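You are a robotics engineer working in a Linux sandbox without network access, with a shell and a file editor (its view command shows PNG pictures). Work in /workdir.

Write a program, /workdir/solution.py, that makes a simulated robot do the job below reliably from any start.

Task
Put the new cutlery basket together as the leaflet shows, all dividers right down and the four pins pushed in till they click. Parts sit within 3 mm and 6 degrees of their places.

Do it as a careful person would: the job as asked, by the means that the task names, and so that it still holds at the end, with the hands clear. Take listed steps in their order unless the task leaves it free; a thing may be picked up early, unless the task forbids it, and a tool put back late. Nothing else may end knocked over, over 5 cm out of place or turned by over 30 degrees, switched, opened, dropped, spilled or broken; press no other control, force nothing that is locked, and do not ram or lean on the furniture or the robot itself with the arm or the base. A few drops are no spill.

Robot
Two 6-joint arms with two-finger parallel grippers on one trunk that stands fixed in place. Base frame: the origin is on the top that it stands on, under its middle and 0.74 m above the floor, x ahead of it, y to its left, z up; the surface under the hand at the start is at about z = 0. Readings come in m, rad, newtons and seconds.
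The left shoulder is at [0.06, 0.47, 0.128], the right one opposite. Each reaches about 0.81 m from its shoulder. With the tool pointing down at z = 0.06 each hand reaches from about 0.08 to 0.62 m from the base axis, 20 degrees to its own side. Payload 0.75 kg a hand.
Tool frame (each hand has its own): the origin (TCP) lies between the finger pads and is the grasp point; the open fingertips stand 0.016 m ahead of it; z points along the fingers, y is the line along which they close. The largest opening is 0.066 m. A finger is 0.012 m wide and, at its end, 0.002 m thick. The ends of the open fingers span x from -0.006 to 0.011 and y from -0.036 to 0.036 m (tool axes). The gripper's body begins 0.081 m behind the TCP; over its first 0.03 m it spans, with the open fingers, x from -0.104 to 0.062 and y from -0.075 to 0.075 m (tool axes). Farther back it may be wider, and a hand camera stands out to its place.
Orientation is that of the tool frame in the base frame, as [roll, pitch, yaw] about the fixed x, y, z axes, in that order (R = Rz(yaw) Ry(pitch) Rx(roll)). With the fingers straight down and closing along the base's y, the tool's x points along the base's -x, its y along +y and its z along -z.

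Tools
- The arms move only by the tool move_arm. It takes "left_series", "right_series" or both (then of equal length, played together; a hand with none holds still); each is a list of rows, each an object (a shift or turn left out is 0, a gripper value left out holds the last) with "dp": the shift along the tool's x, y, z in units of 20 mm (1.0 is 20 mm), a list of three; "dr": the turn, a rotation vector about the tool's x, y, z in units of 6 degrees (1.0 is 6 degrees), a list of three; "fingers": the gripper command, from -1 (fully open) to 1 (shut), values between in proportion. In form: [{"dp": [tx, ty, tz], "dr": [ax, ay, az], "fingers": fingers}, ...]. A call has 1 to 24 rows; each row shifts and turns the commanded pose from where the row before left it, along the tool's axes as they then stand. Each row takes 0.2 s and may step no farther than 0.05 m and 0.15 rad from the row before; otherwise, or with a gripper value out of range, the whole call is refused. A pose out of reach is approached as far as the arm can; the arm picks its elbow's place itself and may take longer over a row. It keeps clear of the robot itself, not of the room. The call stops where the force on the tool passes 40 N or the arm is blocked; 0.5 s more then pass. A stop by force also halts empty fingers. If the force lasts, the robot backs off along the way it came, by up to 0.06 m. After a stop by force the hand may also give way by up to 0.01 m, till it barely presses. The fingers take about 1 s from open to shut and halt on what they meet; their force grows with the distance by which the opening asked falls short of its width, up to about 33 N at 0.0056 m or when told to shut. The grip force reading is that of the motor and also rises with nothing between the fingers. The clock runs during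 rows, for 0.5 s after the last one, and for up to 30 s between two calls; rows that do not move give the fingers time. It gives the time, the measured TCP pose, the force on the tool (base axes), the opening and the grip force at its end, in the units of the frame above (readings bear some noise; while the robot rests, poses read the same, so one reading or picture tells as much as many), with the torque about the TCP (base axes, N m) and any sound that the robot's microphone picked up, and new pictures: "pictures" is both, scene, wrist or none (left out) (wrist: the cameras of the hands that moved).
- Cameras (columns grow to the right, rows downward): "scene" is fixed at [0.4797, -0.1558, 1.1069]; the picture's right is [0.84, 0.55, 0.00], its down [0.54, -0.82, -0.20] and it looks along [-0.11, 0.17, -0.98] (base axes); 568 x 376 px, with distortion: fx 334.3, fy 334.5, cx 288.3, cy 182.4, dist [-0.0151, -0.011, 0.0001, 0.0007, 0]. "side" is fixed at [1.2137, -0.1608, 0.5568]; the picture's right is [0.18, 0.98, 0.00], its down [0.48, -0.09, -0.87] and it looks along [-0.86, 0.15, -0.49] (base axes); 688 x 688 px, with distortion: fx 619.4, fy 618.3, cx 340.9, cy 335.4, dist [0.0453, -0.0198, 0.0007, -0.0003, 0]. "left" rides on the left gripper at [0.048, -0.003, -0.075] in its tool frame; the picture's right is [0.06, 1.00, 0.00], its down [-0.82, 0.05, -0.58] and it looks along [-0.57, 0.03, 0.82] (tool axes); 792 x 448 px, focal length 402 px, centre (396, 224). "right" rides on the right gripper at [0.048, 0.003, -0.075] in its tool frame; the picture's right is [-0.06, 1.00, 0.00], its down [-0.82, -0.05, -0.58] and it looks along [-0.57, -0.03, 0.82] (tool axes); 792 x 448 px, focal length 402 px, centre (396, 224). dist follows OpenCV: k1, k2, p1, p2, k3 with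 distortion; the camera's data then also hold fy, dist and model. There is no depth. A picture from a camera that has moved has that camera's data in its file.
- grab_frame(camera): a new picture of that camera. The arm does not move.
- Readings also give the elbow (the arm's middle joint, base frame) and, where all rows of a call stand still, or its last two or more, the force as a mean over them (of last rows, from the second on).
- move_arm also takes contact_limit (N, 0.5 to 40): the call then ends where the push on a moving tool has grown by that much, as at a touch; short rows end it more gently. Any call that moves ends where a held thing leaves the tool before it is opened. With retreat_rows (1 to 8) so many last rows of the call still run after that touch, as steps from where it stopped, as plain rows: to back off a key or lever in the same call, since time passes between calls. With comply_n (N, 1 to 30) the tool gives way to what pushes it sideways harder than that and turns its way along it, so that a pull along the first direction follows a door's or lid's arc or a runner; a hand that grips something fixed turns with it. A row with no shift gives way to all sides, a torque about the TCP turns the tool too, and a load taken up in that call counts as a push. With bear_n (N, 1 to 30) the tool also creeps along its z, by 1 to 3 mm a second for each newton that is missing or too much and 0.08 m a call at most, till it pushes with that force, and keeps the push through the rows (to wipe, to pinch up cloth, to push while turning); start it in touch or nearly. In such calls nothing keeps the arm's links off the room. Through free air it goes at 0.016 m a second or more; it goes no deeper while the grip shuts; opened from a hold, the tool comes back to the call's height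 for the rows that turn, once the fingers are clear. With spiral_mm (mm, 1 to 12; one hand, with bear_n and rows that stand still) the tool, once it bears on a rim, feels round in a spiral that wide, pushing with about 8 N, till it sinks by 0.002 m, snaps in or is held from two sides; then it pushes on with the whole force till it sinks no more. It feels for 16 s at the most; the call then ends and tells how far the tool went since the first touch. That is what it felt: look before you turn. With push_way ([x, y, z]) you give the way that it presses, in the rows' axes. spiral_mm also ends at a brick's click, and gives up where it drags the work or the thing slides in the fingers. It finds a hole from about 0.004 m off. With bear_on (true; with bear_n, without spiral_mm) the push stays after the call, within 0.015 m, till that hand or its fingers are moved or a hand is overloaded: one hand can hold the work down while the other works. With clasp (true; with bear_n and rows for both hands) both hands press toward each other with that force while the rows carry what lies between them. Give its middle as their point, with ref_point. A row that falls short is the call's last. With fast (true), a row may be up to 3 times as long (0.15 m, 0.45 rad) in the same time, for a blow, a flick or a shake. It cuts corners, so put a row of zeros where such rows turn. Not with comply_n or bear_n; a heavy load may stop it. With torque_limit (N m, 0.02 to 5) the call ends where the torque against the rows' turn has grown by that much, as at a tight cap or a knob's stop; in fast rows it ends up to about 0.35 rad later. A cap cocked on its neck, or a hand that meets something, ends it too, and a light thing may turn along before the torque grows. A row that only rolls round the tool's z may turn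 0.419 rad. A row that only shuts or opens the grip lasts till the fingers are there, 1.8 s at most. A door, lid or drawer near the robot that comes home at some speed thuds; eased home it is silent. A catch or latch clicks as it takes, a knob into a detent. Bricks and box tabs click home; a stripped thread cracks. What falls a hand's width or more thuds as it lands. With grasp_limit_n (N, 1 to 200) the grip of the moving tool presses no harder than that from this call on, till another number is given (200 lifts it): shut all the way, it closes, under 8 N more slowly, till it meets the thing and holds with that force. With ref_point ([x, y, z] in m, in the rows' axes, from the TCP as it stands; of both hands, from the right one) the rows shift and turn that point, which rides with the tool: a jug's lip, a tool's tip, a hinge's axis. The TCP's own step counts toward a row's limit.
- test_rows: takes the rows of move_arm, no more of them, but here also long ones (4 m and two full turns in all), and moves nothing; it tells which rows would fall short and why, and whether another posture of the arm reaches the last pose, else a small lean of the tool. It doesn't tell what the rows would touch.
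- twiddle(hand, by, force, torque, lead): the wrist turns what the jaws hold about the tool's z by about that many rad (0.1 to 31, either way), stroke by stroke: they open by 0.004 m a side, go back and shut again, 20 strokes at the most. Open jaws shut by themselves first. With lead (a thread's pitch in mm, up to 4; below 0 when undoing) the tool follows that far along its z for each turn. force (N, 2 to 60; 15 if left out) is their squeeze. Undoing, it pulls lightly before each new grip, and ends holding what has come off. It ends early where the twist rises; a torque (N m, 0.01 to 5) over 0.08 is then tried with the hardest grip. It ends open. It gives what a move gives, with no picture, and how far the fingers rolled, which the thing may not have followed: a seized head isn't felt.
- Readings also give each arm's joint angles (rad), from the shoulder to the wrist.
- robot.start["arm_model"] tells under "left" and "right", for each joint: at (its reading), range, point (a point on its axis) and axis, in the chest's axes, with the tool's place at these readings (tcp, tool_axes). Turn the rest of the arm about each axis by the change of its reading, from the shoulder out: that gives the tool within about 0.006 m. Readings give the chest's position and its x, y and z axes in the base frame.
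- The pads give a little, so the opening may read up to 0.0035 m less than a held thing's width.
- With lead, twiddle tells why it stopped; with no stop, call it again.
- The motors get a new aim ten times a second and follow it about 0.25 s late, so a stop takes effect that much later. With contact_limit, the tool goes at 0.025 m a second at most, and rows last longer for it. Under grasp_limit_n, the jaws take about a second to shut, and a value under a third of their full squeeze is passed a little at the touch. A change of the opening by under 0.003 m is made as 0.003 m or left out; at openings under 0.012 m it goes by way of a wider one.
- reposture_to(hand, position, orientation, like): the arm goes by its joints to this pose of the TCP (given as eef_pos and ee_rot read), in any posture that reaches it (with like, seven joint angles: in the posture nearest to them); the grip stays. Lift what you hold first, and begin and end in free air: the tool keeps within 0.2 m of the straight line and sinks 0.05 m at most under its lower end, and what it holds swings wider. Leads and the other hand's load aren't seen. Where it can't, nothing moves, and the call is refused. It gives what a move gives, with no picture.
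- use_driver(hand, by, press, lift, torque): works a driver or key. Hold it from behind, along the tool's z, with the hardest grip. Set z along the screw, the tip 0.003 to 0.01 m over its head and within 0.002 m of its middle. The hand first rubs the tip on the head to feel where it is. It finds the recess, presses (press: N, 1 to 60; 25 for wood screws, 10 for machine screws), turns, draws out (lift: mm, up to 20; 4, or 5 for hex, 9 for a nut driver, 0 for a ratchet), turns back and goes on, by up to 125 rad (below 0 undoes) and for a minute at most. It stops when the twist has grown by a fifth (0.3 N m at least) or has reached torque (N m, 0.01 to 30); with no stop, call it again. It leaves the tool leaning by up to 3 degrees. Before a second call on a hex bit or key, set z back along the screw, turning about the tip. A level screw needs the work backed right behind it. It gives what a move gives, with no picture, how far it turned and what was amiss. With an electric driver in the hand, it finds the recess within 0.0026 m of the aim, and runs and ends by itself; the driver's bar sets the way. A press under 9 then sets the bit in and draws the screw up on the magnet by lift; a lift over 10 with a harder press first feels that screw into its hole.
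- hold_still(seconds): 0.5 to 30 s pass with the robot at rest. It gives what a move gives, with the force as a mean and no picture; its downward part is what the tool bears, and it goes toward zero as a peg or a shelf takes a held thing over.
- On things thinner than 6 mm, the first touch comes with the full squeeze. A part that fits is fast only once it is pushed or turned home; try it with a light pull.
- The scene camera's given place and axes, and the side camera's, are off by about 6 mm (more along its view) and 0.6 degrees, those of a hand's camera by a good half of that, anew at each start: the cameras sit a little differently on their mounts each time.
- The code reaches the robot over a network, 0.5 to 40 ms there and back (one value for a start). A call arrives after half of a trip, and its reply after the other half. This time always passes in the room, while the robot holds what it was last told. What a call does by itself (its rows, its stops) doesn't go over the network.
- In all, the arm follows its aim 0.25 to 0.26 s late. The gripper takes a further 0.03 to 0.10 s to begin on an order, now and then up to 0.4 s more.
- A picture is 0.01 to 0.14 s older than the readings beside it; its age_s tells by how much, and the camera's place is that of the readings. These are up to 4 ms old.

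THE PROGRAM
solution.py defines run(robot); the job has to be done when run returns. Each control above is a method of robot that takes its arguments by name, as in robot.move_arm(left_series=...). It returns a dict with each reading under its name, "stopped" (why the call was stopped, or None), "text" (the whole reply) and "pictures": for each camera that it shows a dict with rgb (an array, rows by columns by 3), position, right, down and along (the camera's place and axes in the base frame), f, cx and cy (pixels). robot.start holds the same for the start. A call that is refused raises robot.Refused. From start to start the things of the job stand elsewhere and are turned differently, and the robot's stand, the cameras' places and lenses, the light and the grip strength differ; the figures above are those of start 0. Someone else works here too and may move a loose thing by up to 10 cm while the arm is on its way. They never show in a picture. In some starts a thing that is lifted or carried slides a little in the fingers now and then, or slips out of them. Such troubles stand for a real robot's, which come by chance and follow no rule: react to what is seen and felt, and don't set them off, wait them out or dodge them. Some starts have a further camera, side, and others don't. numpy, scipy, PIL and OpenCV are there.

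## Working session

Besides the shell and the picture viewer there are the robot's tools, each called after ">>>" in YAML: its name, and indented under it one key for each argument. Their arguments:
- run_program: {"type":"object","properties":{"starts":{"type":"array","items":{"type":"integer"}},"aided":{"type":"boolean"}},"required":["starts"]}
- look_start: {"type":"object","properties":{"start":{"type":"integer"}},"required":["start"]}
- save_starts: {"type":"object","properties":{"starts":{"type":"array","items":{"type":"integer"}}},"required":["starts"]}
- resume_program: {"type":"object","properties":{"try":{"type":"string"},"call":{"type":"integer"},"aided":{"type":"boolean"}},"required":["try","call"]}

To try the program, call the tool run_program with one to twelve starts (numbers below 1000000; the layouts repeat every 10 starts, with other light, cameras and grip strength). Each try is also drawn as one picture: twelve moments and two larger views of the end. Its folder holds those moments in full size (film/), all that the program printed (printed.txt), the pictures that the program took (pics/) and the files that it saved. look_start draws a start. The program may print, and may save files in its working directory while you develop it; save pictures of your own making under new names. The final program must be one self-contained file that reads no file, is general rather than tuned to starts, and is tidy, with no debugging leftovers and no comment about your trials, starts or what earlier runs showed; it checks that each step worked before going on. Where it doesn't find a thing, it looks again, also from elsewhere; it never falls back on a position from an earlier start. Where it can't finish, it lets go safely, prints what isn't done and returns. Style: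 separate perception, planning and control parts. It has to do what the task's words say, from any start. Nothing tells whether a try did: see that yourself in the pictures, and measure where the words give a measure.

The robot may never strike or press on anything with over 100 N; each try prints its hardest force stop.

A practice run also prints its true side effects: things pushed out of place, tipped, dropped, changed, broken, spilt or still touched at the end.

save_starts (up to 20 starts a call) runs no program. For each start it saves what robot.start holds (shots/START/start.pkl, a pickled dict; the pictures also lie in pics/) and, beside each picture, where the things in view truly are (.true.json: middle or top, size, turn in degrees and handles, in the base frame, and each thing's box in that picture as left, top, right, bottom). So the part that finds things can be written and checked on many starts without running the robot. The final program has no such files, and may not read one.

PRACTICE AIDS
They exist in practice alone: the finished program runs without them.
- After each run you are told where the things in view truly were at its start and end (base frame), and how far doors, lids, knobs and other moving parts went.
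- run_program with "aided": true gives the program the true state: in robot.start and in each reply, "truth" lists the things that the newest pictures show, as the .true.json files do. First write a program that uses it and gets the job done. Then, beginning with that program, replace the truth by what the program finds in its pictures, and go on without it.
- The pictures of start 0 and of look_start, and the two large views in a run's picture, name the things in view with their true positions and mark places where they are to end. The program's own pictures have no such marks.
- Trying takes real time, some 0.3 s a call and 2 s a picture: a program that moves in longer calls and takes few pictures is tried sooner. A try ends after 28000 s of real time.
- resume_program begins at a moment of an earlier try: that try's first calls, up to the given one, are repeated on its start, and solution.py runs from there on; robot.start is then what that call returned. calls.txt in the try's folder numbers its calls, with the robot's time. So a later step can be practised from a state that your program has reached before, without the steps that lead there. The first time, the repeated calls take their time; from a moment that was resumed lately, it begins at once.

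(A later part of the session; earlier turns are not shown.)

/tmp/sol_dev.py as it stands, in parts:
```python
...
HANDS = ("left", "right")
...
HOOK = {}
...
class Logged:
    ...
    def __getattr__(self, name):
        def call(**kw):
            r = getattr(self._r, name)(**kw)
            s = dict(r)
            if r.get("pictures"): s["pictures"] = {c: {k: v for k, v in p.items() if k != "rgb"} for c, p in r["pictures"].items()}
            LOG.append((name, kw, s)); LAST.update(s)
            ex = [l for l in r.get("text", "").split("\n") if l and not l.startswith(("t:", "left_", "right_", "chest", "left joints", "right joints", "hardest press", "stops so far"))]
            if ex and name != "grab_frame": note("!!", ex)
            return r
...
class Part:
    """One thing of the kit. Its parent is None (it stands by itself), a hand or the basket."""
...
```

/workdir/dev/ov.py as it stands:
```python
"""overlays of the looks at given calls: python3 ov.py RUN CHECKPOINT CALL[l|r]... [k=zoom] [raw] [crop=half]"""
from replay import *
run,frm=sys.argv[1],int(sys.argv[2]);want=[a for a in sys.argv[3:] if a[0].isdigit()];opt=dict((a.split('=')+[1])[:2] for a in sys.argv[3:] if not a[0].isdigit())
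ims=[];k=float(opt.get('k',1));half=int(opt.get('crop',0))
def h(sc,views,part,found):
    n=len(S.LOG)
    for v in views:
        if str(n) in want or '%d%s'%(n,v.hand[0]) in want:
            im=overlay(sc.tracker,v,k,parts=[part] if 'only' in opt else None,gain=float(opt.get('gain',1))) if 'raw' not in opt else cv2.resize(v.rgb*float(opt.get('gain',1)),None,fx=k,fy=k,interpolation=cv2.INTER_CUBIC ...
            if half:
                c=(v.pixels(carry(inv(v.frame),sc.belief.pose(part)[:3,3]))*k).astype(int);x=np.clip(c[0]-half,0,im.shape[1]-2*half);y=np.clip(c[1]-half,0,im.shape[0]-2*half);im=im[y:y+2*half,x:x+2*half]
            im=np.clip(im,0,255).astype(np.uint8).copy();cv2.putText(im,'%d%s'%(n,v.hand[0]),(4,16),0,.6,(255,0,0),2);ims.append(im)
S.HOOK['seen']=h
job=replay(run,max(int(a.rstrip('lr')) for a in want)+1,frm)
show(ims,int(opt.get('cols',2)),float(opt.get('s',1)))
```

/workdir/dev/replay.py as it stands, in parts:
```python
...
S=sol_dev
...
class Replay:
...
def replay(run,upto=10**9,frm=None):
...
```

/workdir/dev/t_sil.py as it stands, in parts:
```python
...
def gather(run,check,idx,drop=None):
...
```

```bash
cd /workdir/dev && sed -n '/^52 long/,/^100 /p' ../runs/020_start105/notes.txt | grep -v "move\|settle" | sed 's/  */ /g' | cut -c1-125 | head -34; LOUD= python3 ov.py 020_start105 52 $(grep -m3 " see lr" ../runs/020_start105/notes.txt | cut -d' ' -f1 | tail -2 | tr '\n' ' ') s=0.8 gain=1.3 2>&1 | tail -3
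```

```text
52 long divider right (-194,-34,37|-90) -> [0. 0.] tilt 0 False
55 see r lo [0.82] ba8 lo8 lo8 sh6
58 see r lo [0.81] lo7 lo8
62 gripped 2.8 [-0.2 0.2 0.3 0.1 0.6 -0.1]
63 CHECKPOINT 63 144s
64 watch left 2.3
68 seek long divider [-18.7 -1.9 -18.6 0.8 -1.4 -1.6] [2.7 9.5] [7.8]
68 see lr lo [0.78] ba89 lo7 lo9 sh6 sh8 pi9 pi9 pi9 ri9 sh0
68 off [-20.1 0.8 57.6 0.1 -1.3 -2.1] 1.1 hold [-19.2 1.6 -18.7 -0.5 1.4 -1.7]
79 see lr lo [0.73] ba69 lo8 lo9 sh6 sh8 pi9 pi99 pi9 ri9 sh0
79 off [-0.5 1.8 60.4 -0.5 1. 1.4] 0.7 hold [-18.6 0.6 -19.5 -0.4 0.7 -0.5]
89 seek long divider [ 1.9 -0.3 19. -1.1 7.9 0.1] [7.3 6.8] [3.]
89 see lr lo [0.73, 0.68] ba69 lo8 lo9 sh6 sh8 pi9 pi99 pi9 ri9 sh0
89 off [-0.5 -0.5 61.7 -0.5 0.4 0.6] 0.5 hold [-18.7 0.4 -19.9 -0.3 0.3 -0.1]
91 entered -6.0
93 seek long divider [ 1.9 -1.4 22.8 -0.4 5.3 -2.4] [7.2 5.9] [1.7]
93 see lr lo [0.72, 0.59] ba69 lo8 lo9 sh6 sh8 pi9 pi9 pi9 ri9 sh0
93 off [ 2.8 0.6 49.6 1. -2.5 -0.1] 0.6 hold [-17.4 0.3 -19.4 -0.2 3. 0. ]
94 watch left 2.5
96 seek long divider [-0.9 -0.8 21.9 -0.7 8.6 -1.2] [7.1 6.9] [3.5]
96 see lr lo [0.71, 0.69] ba69 lo8 lo9 sh7 sh8 pi9 pi99 pi9 ri9 sh0
96 off [ 3.4 2.2 60.1 1.7 -2.8 0. ] 0.5 hold [-16.9 0.3 -19.3 -0.2 3.4 -0.1]
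101 seek long divider [-0.3 -1.1 22.6 -0.7 6.6 -2.1] [7.4 6.8] [3.]
101 see lr lo [0.74, 0.68] ba69 lo8 lo9 sh6 sh8 pi9 pi99 pi9 ri9 sh0
101 off [ 0.1 -0.1 61.6 -1.1 0.1 0. ] 0.4 hold [-16.5 0.3 -19.6 -0.2 3.3 -0.1]
102 entered -5.9
104 seek long divider [-1.5 -0.8 22.1 -0.9 8.1 -1.5] [7.3 6.7] [1.6]
104 see lr lo [0.73, 0.67] ba69 lo8 lo9 sh6 sh8 pi9 pi9 pi9 ri9 sh0
104 off [ 3.3 0.3 49.4 0.3 -2.4 0.1] 0.5 hold [-15.3 0.3 -19.3 -0.1 6.2 0.1]
105 watch left 2.5
107 seek long divider [-1.6 -0.7 22.2 -0.9 9.4 -1.3] [7.7 6.9] [1.6]
107 see lr lo [0.77, 0.69] ba79 lo8 lo9 sh7 sh8 pi9 pi99 pi9 ri9 sh0
107 off [ 3. 0.8 64.5 0.4 -2.6 -0.1] 0.6 hold [-15.9 0.2 -19.4 -0.1 6.4 0. ]
111 seek long divider [-0.9 -0.7 23.2 -0.9 7.3 -1.1] [7.7 6.8] [3.1]
```

View /tmp/m.png

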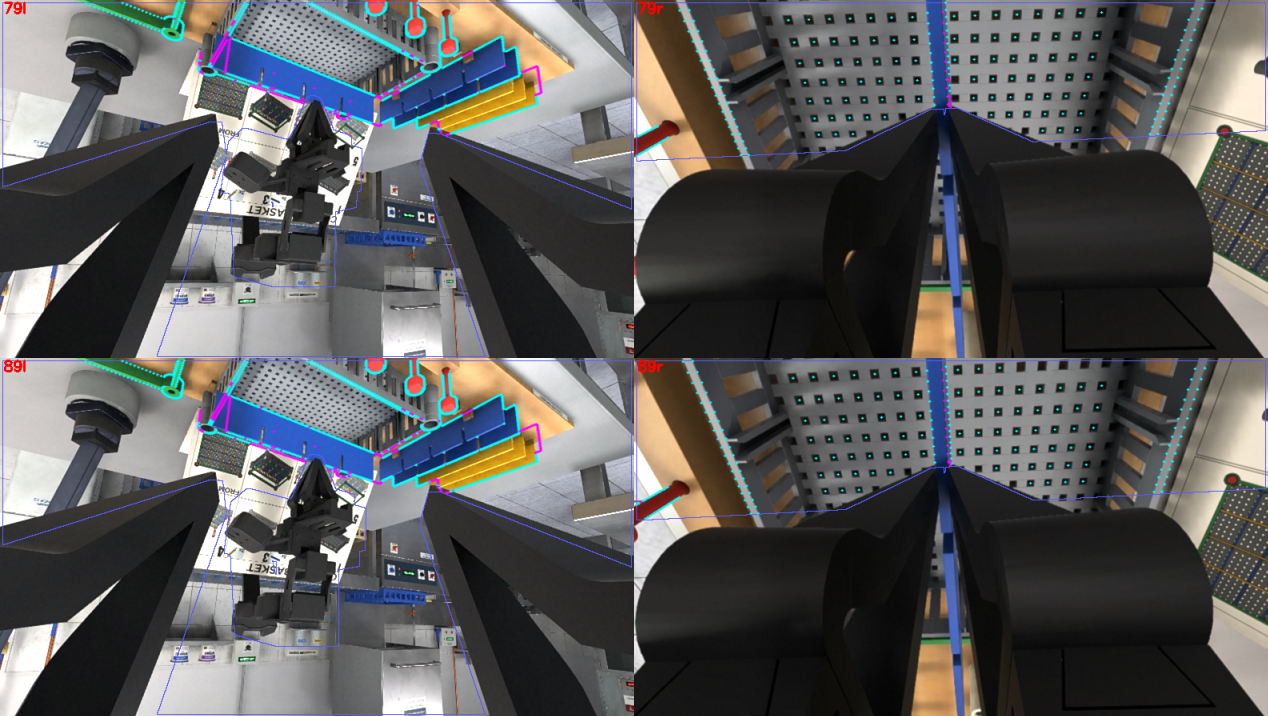

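```bash
cd /workdir/dev && sed -n '1,/^52 long/p' ../runs/020_start105/notes.txt | grep -v "move\|settle\|watch" | sed 's/  */ /g' | cut -c1-130 | head -44; grep -h " lock" ../runs/020_*/notes.txt | tr '\n' ' '; LOUD= python3 ov.py 020_start105 52 68l k=3 crop=420 gain=1.3 cols=1 2>&1 | tail -3
```

```text
0 CHECKPOINT 0 0s
7 basket 0.89
7 leaflet 0.69 [0.61, 0.38]
10 lock [319, 165, 163]
14 lock [250, 193, 147]
15 CHECKPOINT 15 33s
16 long divider [(0.72, '(-207,-39,0|-90)'), (0.71, '(-250,-35,0|-90)'), (0.37, '(-290,-37,0|-90)')]
16 add long divider (-207,-39,37|-90) False False
16 add long divider (-250,-35,37|-90) False False
16 add long divider (-290,-37,37|-90) False False
16 short divider [(0.28, '(-334,-35,0|-90)'), (0.26, '(166,21,0|-90)'), (0.22, '(-377,-22,0|-90)')]
16 add short divider (-334,-35,37|-90) False False
16 add short divider (166,21,37|-90) False False
16 add short divider (-377,-22,37|-90) False False
16 rim [(0.88, '(276,-29,0|-90)'), (0.36, '(279,84,0|-90)'), (0.36, '(281,-139,0|-88)'), (0.31, '(486,-27,0|-90)'), (0.3, '(39,-50
16 add rim (486,-27,22|-90) False False
16 pin [(0.96, '(-107,-164,0|-135)'), (0.96, '(13,-165,0|-135)'), (0.94, '(-47,-165,0|-135)'), (0.92, '(75,-165,0|-135)'), (0.47, 
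16 add pin (-107,-164,56|-135) False False
16 add pin (13,-165,56|-135) False False
16 add pin (-47,-165,56|-135) False False
16 add pin (75,-165,56|-135) False False
19 see r lo [0.85] ba9 lo8 lo8 sh8 sh5
19 posts []
22 see l sh [0.21] ba8 lo7 lo7 lo9 sh7 sh8 pi9
22 posts [(0.48, '(196,-159,56|-135)'), (0.47, '(199,87,56|-135)')]
25 see r sh [0.43] ba8 lo8 lo7 ri3 pi7 pi9
25 posts [(0.69, '(174,114,56|-135)')]
27 see l sh [0.23] ba8
27 posts [(1.08, '(337,10,56|-135)'), (1.04, '(336,-87,56|-135)'), (0.92, '(259,11,56|-135)'), (0.87, '(180,90,56|-135)'), (0.75, 
27 add post (335,10,33|-135) True False
27 add post (335,-86,33|-135) True False
27 add post (258,11,34|-135) True False
29 see l ri [0.11] 
29 short divider []
29 posts [(0.52, '(396,78,56|-135)')]
32 see l ri [0.44] ba7 pi6 po1 po6
32 short divider []
32 posts [(0.83, '(317,-94,56|-135)'), (0.65, '(428,101,56|-135)')]
34 see l ri [0.54] po9 po9
34 short divider []
34 posts [(1.23, '(254,13,56|-135)'), (1.01, '(330,13,56|-135)'), (0.54, '(415,-162,56|-135)'), (0.49, '(419,79,56|-135)')]
37 see l pi [0.12] ba9 lo8 lo8 lo9 sh6 sh8 pi9 pi8 pi8
37 short divider []
37 posts []
10 lock [319, 165, 163] 14 lock [250, 193, 147] 10 lock [265, 180, 166] 14 lock [312, 161, 149] 10 lock [297, 180, 159] 14 lock [350, 184, 183] 330 lock [-177, -207, -208] 334 lock [-131, -182, -187] 335 lock [-188, -189, -190] 14 lock [288, 169, 161] 18 lock [298, 206, 173] 10 lock [309, 171, 154] 14 lock [290, 212, 179] 10 lock [310, 165, 149] 14 lock [269, 186, 162] 10 lock [291, 177, 169] 14 lock [308, 166, 162] 10 lock [292, 163, 159] 14 lock [254, 180, 142] 10 lock [297, 175, 158] 14 lock [250, 193, 168] 
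```

View /tmp/m.png

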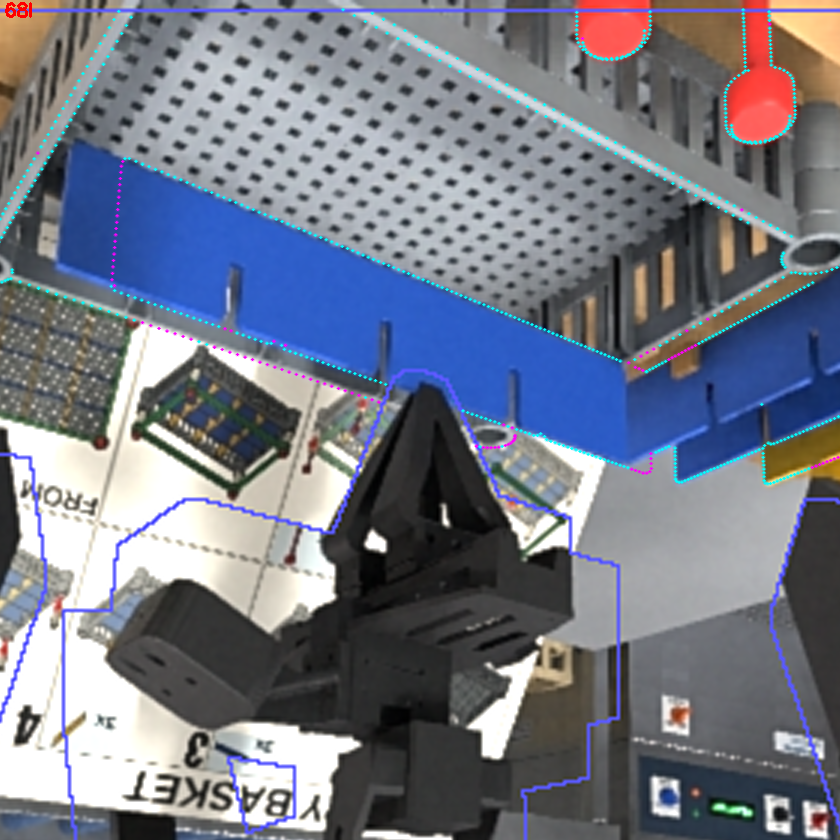

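```bash
cd /workdir/dev && mkdir -p looks && cat > gather.py <<'E'
"""saves the belief after every look of a run (code must match the run): python3 gather.py RUN UPTO -> looks/RUN.pkl"""
from replay import *
run=sys.argv[1];out=[];R=Replay(run)
class J: pass
def h(sc,views,part,found):
    n=len(S.LOG);j=J();j.scout=sc
    G=vars(S);names={id(v):k for k,v in G.items() if isinstance(v,Shape) or (isinstance(v,type) and v.__module__==Part.__module__)}
    class P(pickle.Pickler):
        def persistent_id(s,o): return names.get(id(o))
    f=io.BytesIO();P(f).dump((sc.belief,part,sc.planner.basket))
    pics=[(v.hand,R.files[n-len(views)+k,v.hand],R.d['log'][n-len(views)+k][2]['pictures'][v.hand]) for k,v in enumerate(views) if (n-len(views)+k,v.hand) in R.files]
    out.append(dict(n=n,shape=part.shape.name,held=part.parent in HANDS,loose=part.parent is None,shares=found.get(part),data=f.getvalue(),pics=pics))
S.HOOK['seen']=h
replay(run,int(sys.argv[2]))
pickle.dump(out,open(f'/workdir/dev/looks/{run}.pkl','wb'));print(run,len(out))
E
cp /tmp/sol_dev.py /tmp/sol_020.py
(for r in 105:470 111:400 115:330; do LOUD= OMP_NUM_THREADS=1 python3 gather.py 020_start${r%:*} ${r#*:}; done > /tmp/g1.txt 2>&1 &) ; (sleep 3; for r in 110:335 113:400 117:330; do LOUD= OMP_NUM_THREADS=1 python3 gather.py 020_start${r%:*} ${r#*:}; done > /tmp/g2.txt 2>&1 &) ; sleep 5
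sed -n '/held thing left/,/lock/p' ../runs/020_start110/notes.txt | grep -v "settle\|watch\|CHECK\|divider \[" | sed 's/  */ /g; s/ divider//; s/array//' | cut -c1-135 | head -60
```

```text
219 !! ['stopped in row 7 (right hand): the held thing left the tool; the commanded pose is now the measured one']
219 TROUBLE the right arm was stopped: stopped in row 7 (right hand): the held thing left the tool; the commanded pose is now the measu
221 move left 8 (335,27,358|22)
222 move left 27 (358,-372,358|-21)
225 move right 19 (-247,246,358|-20)
226 move right 5 (-307,293,358|-21)
229 patch None (-364,-16,40|-135)
229 move right 11 (-288,100,323|-15)
231 move right 19 (-450,146,171|-27)
233 move left 30 (-27,-99,268|62)
236 traced (-366,-27,30|-85) [53.2 -1.7 84.6]
236 short right (-366,-27,30|-85) -> [-66.5 0. ] tilt 32 (4, 26, ([-26., 0., 19., 0., 175., 0.]))
236 move right 20 (-328,2,94|35)
239 camera doubted right 0.44
239 see r sh [0.11] sh7
239 move right 17 (-263,64,312|-17)
241 see r sh [0.82] sh9
241 move right 16 (-328,2,94|35)
250 see r sh [0.83] sh7
258 see r sh [0.62] sh6
264 gripped 11.5 [-4.2 12.4 -1.4 -1.1 -0.1 -0.5]
267 TROUBLE the fingers missed a short 
268 move left 17 (271,-141,358|23)
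269 move left 16 (358,-372,358|-21)
271 move right 20 (-190,220,358|-18)
272 move right 9 (-307,293,358|-21)
274 move right 21 (-241,-3,198|-40)
276 camera doubted right 0.46
276 see r sh [0.88] sh8
276 short right (-361,-22,37|-90) -> [-66.5 0. ] tilt 18 (4, 40, ([-26., 0., 19., 0., 170., 0.]))
276 move right 14 (-335,14,106|28)
279 see r sh [0.91] sh8
285 see r sh [0.89] sh7
289 see r sh [0.87] sh6
290 gripped 4.3 [-0. -5. -0.7 0.6 -0. 0. ]
291 move right 19 (-20,101,142|-14)
292 !! ['stopped in row 8 (right hand): the force on the tool passed its limit at 40 N (the readings are from after the stop); the comm
292 TROUBLE the right arm was stopped: stopped in row 8 (right hand): the force on the tool passed its limit at 40 N (the readings are 
295 move right 15 (-20,101,142|-14)
296 move left 35 (75,68,306|41)
300 camera doubted left 0.22
300 camera doubted right 0.16
300 see lr sh [0.08, 0.04] ba10 lo30 lo10 lo1 sh0 sh0 pi0 pi0
301 camera doubted left 0.27
301 see l sh [0.08] ba1 lo3 lo4 lo0 sh0 pi0 pi0
301 move left 13 (65,-61,264|54)
303 camera doubted left 0.27
303 see l sh [0.2] ba1 lo1 lo3 sh0
304 camera doubted left 0.25
304 see l sh [0.19] ba2 lo0 lo3 sh0
304 move left 13 (76,69,306|41)
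306 camera doubted left 0.27
306 see l sh [0.72] ba1 lo3 lo3 lo1 sh0 pi0 pi0
306 examined True [ 5.4 23.5 -25.2 3.5 -34. -5.4]
306 TROUBLE there is no clear way for the right arm 
307 move left 14 (309,-12,358|22)
308 move left 24 (358,-372,358|-21)
311 move right 15 (-94,106,294|-7)
313 camera doubted right 0.18
313 see r ba [0.0] lo0 lo0 lo0 sh0 ri0 pi0 sh0
```

```bash
cd /workdir; ps aux | grep -c gather; tail -n 3 /tmp/g1.txt /tmp/g2.txt; ls -la dev/looks; wc -l dev/src/*.py
```

```text
3
==> /tmp/g1.txt <==

==> /tmp/g2.txt <==
total 8
drwxr-xr-x 2 agent agent 4096 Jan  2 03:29 .
drwxr-xr-x 5 agent agent 4096 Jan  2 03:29 ..
    90 dev/src/00_head.py
    73 dev/src/05_dev.py
   185 dev/src/10_models.py
   256 dev/src/20_belief.py
   294 dev/src/22_view.py
   152 dev/src/24_tracker.py
   207 dev/src/26_search.py
   457 dev/src/30_plan.py
   192 dev/src/40_control.py
   232 dev/src/45_scout.py
   381 dev/src/50_job.py
  2519 total
```

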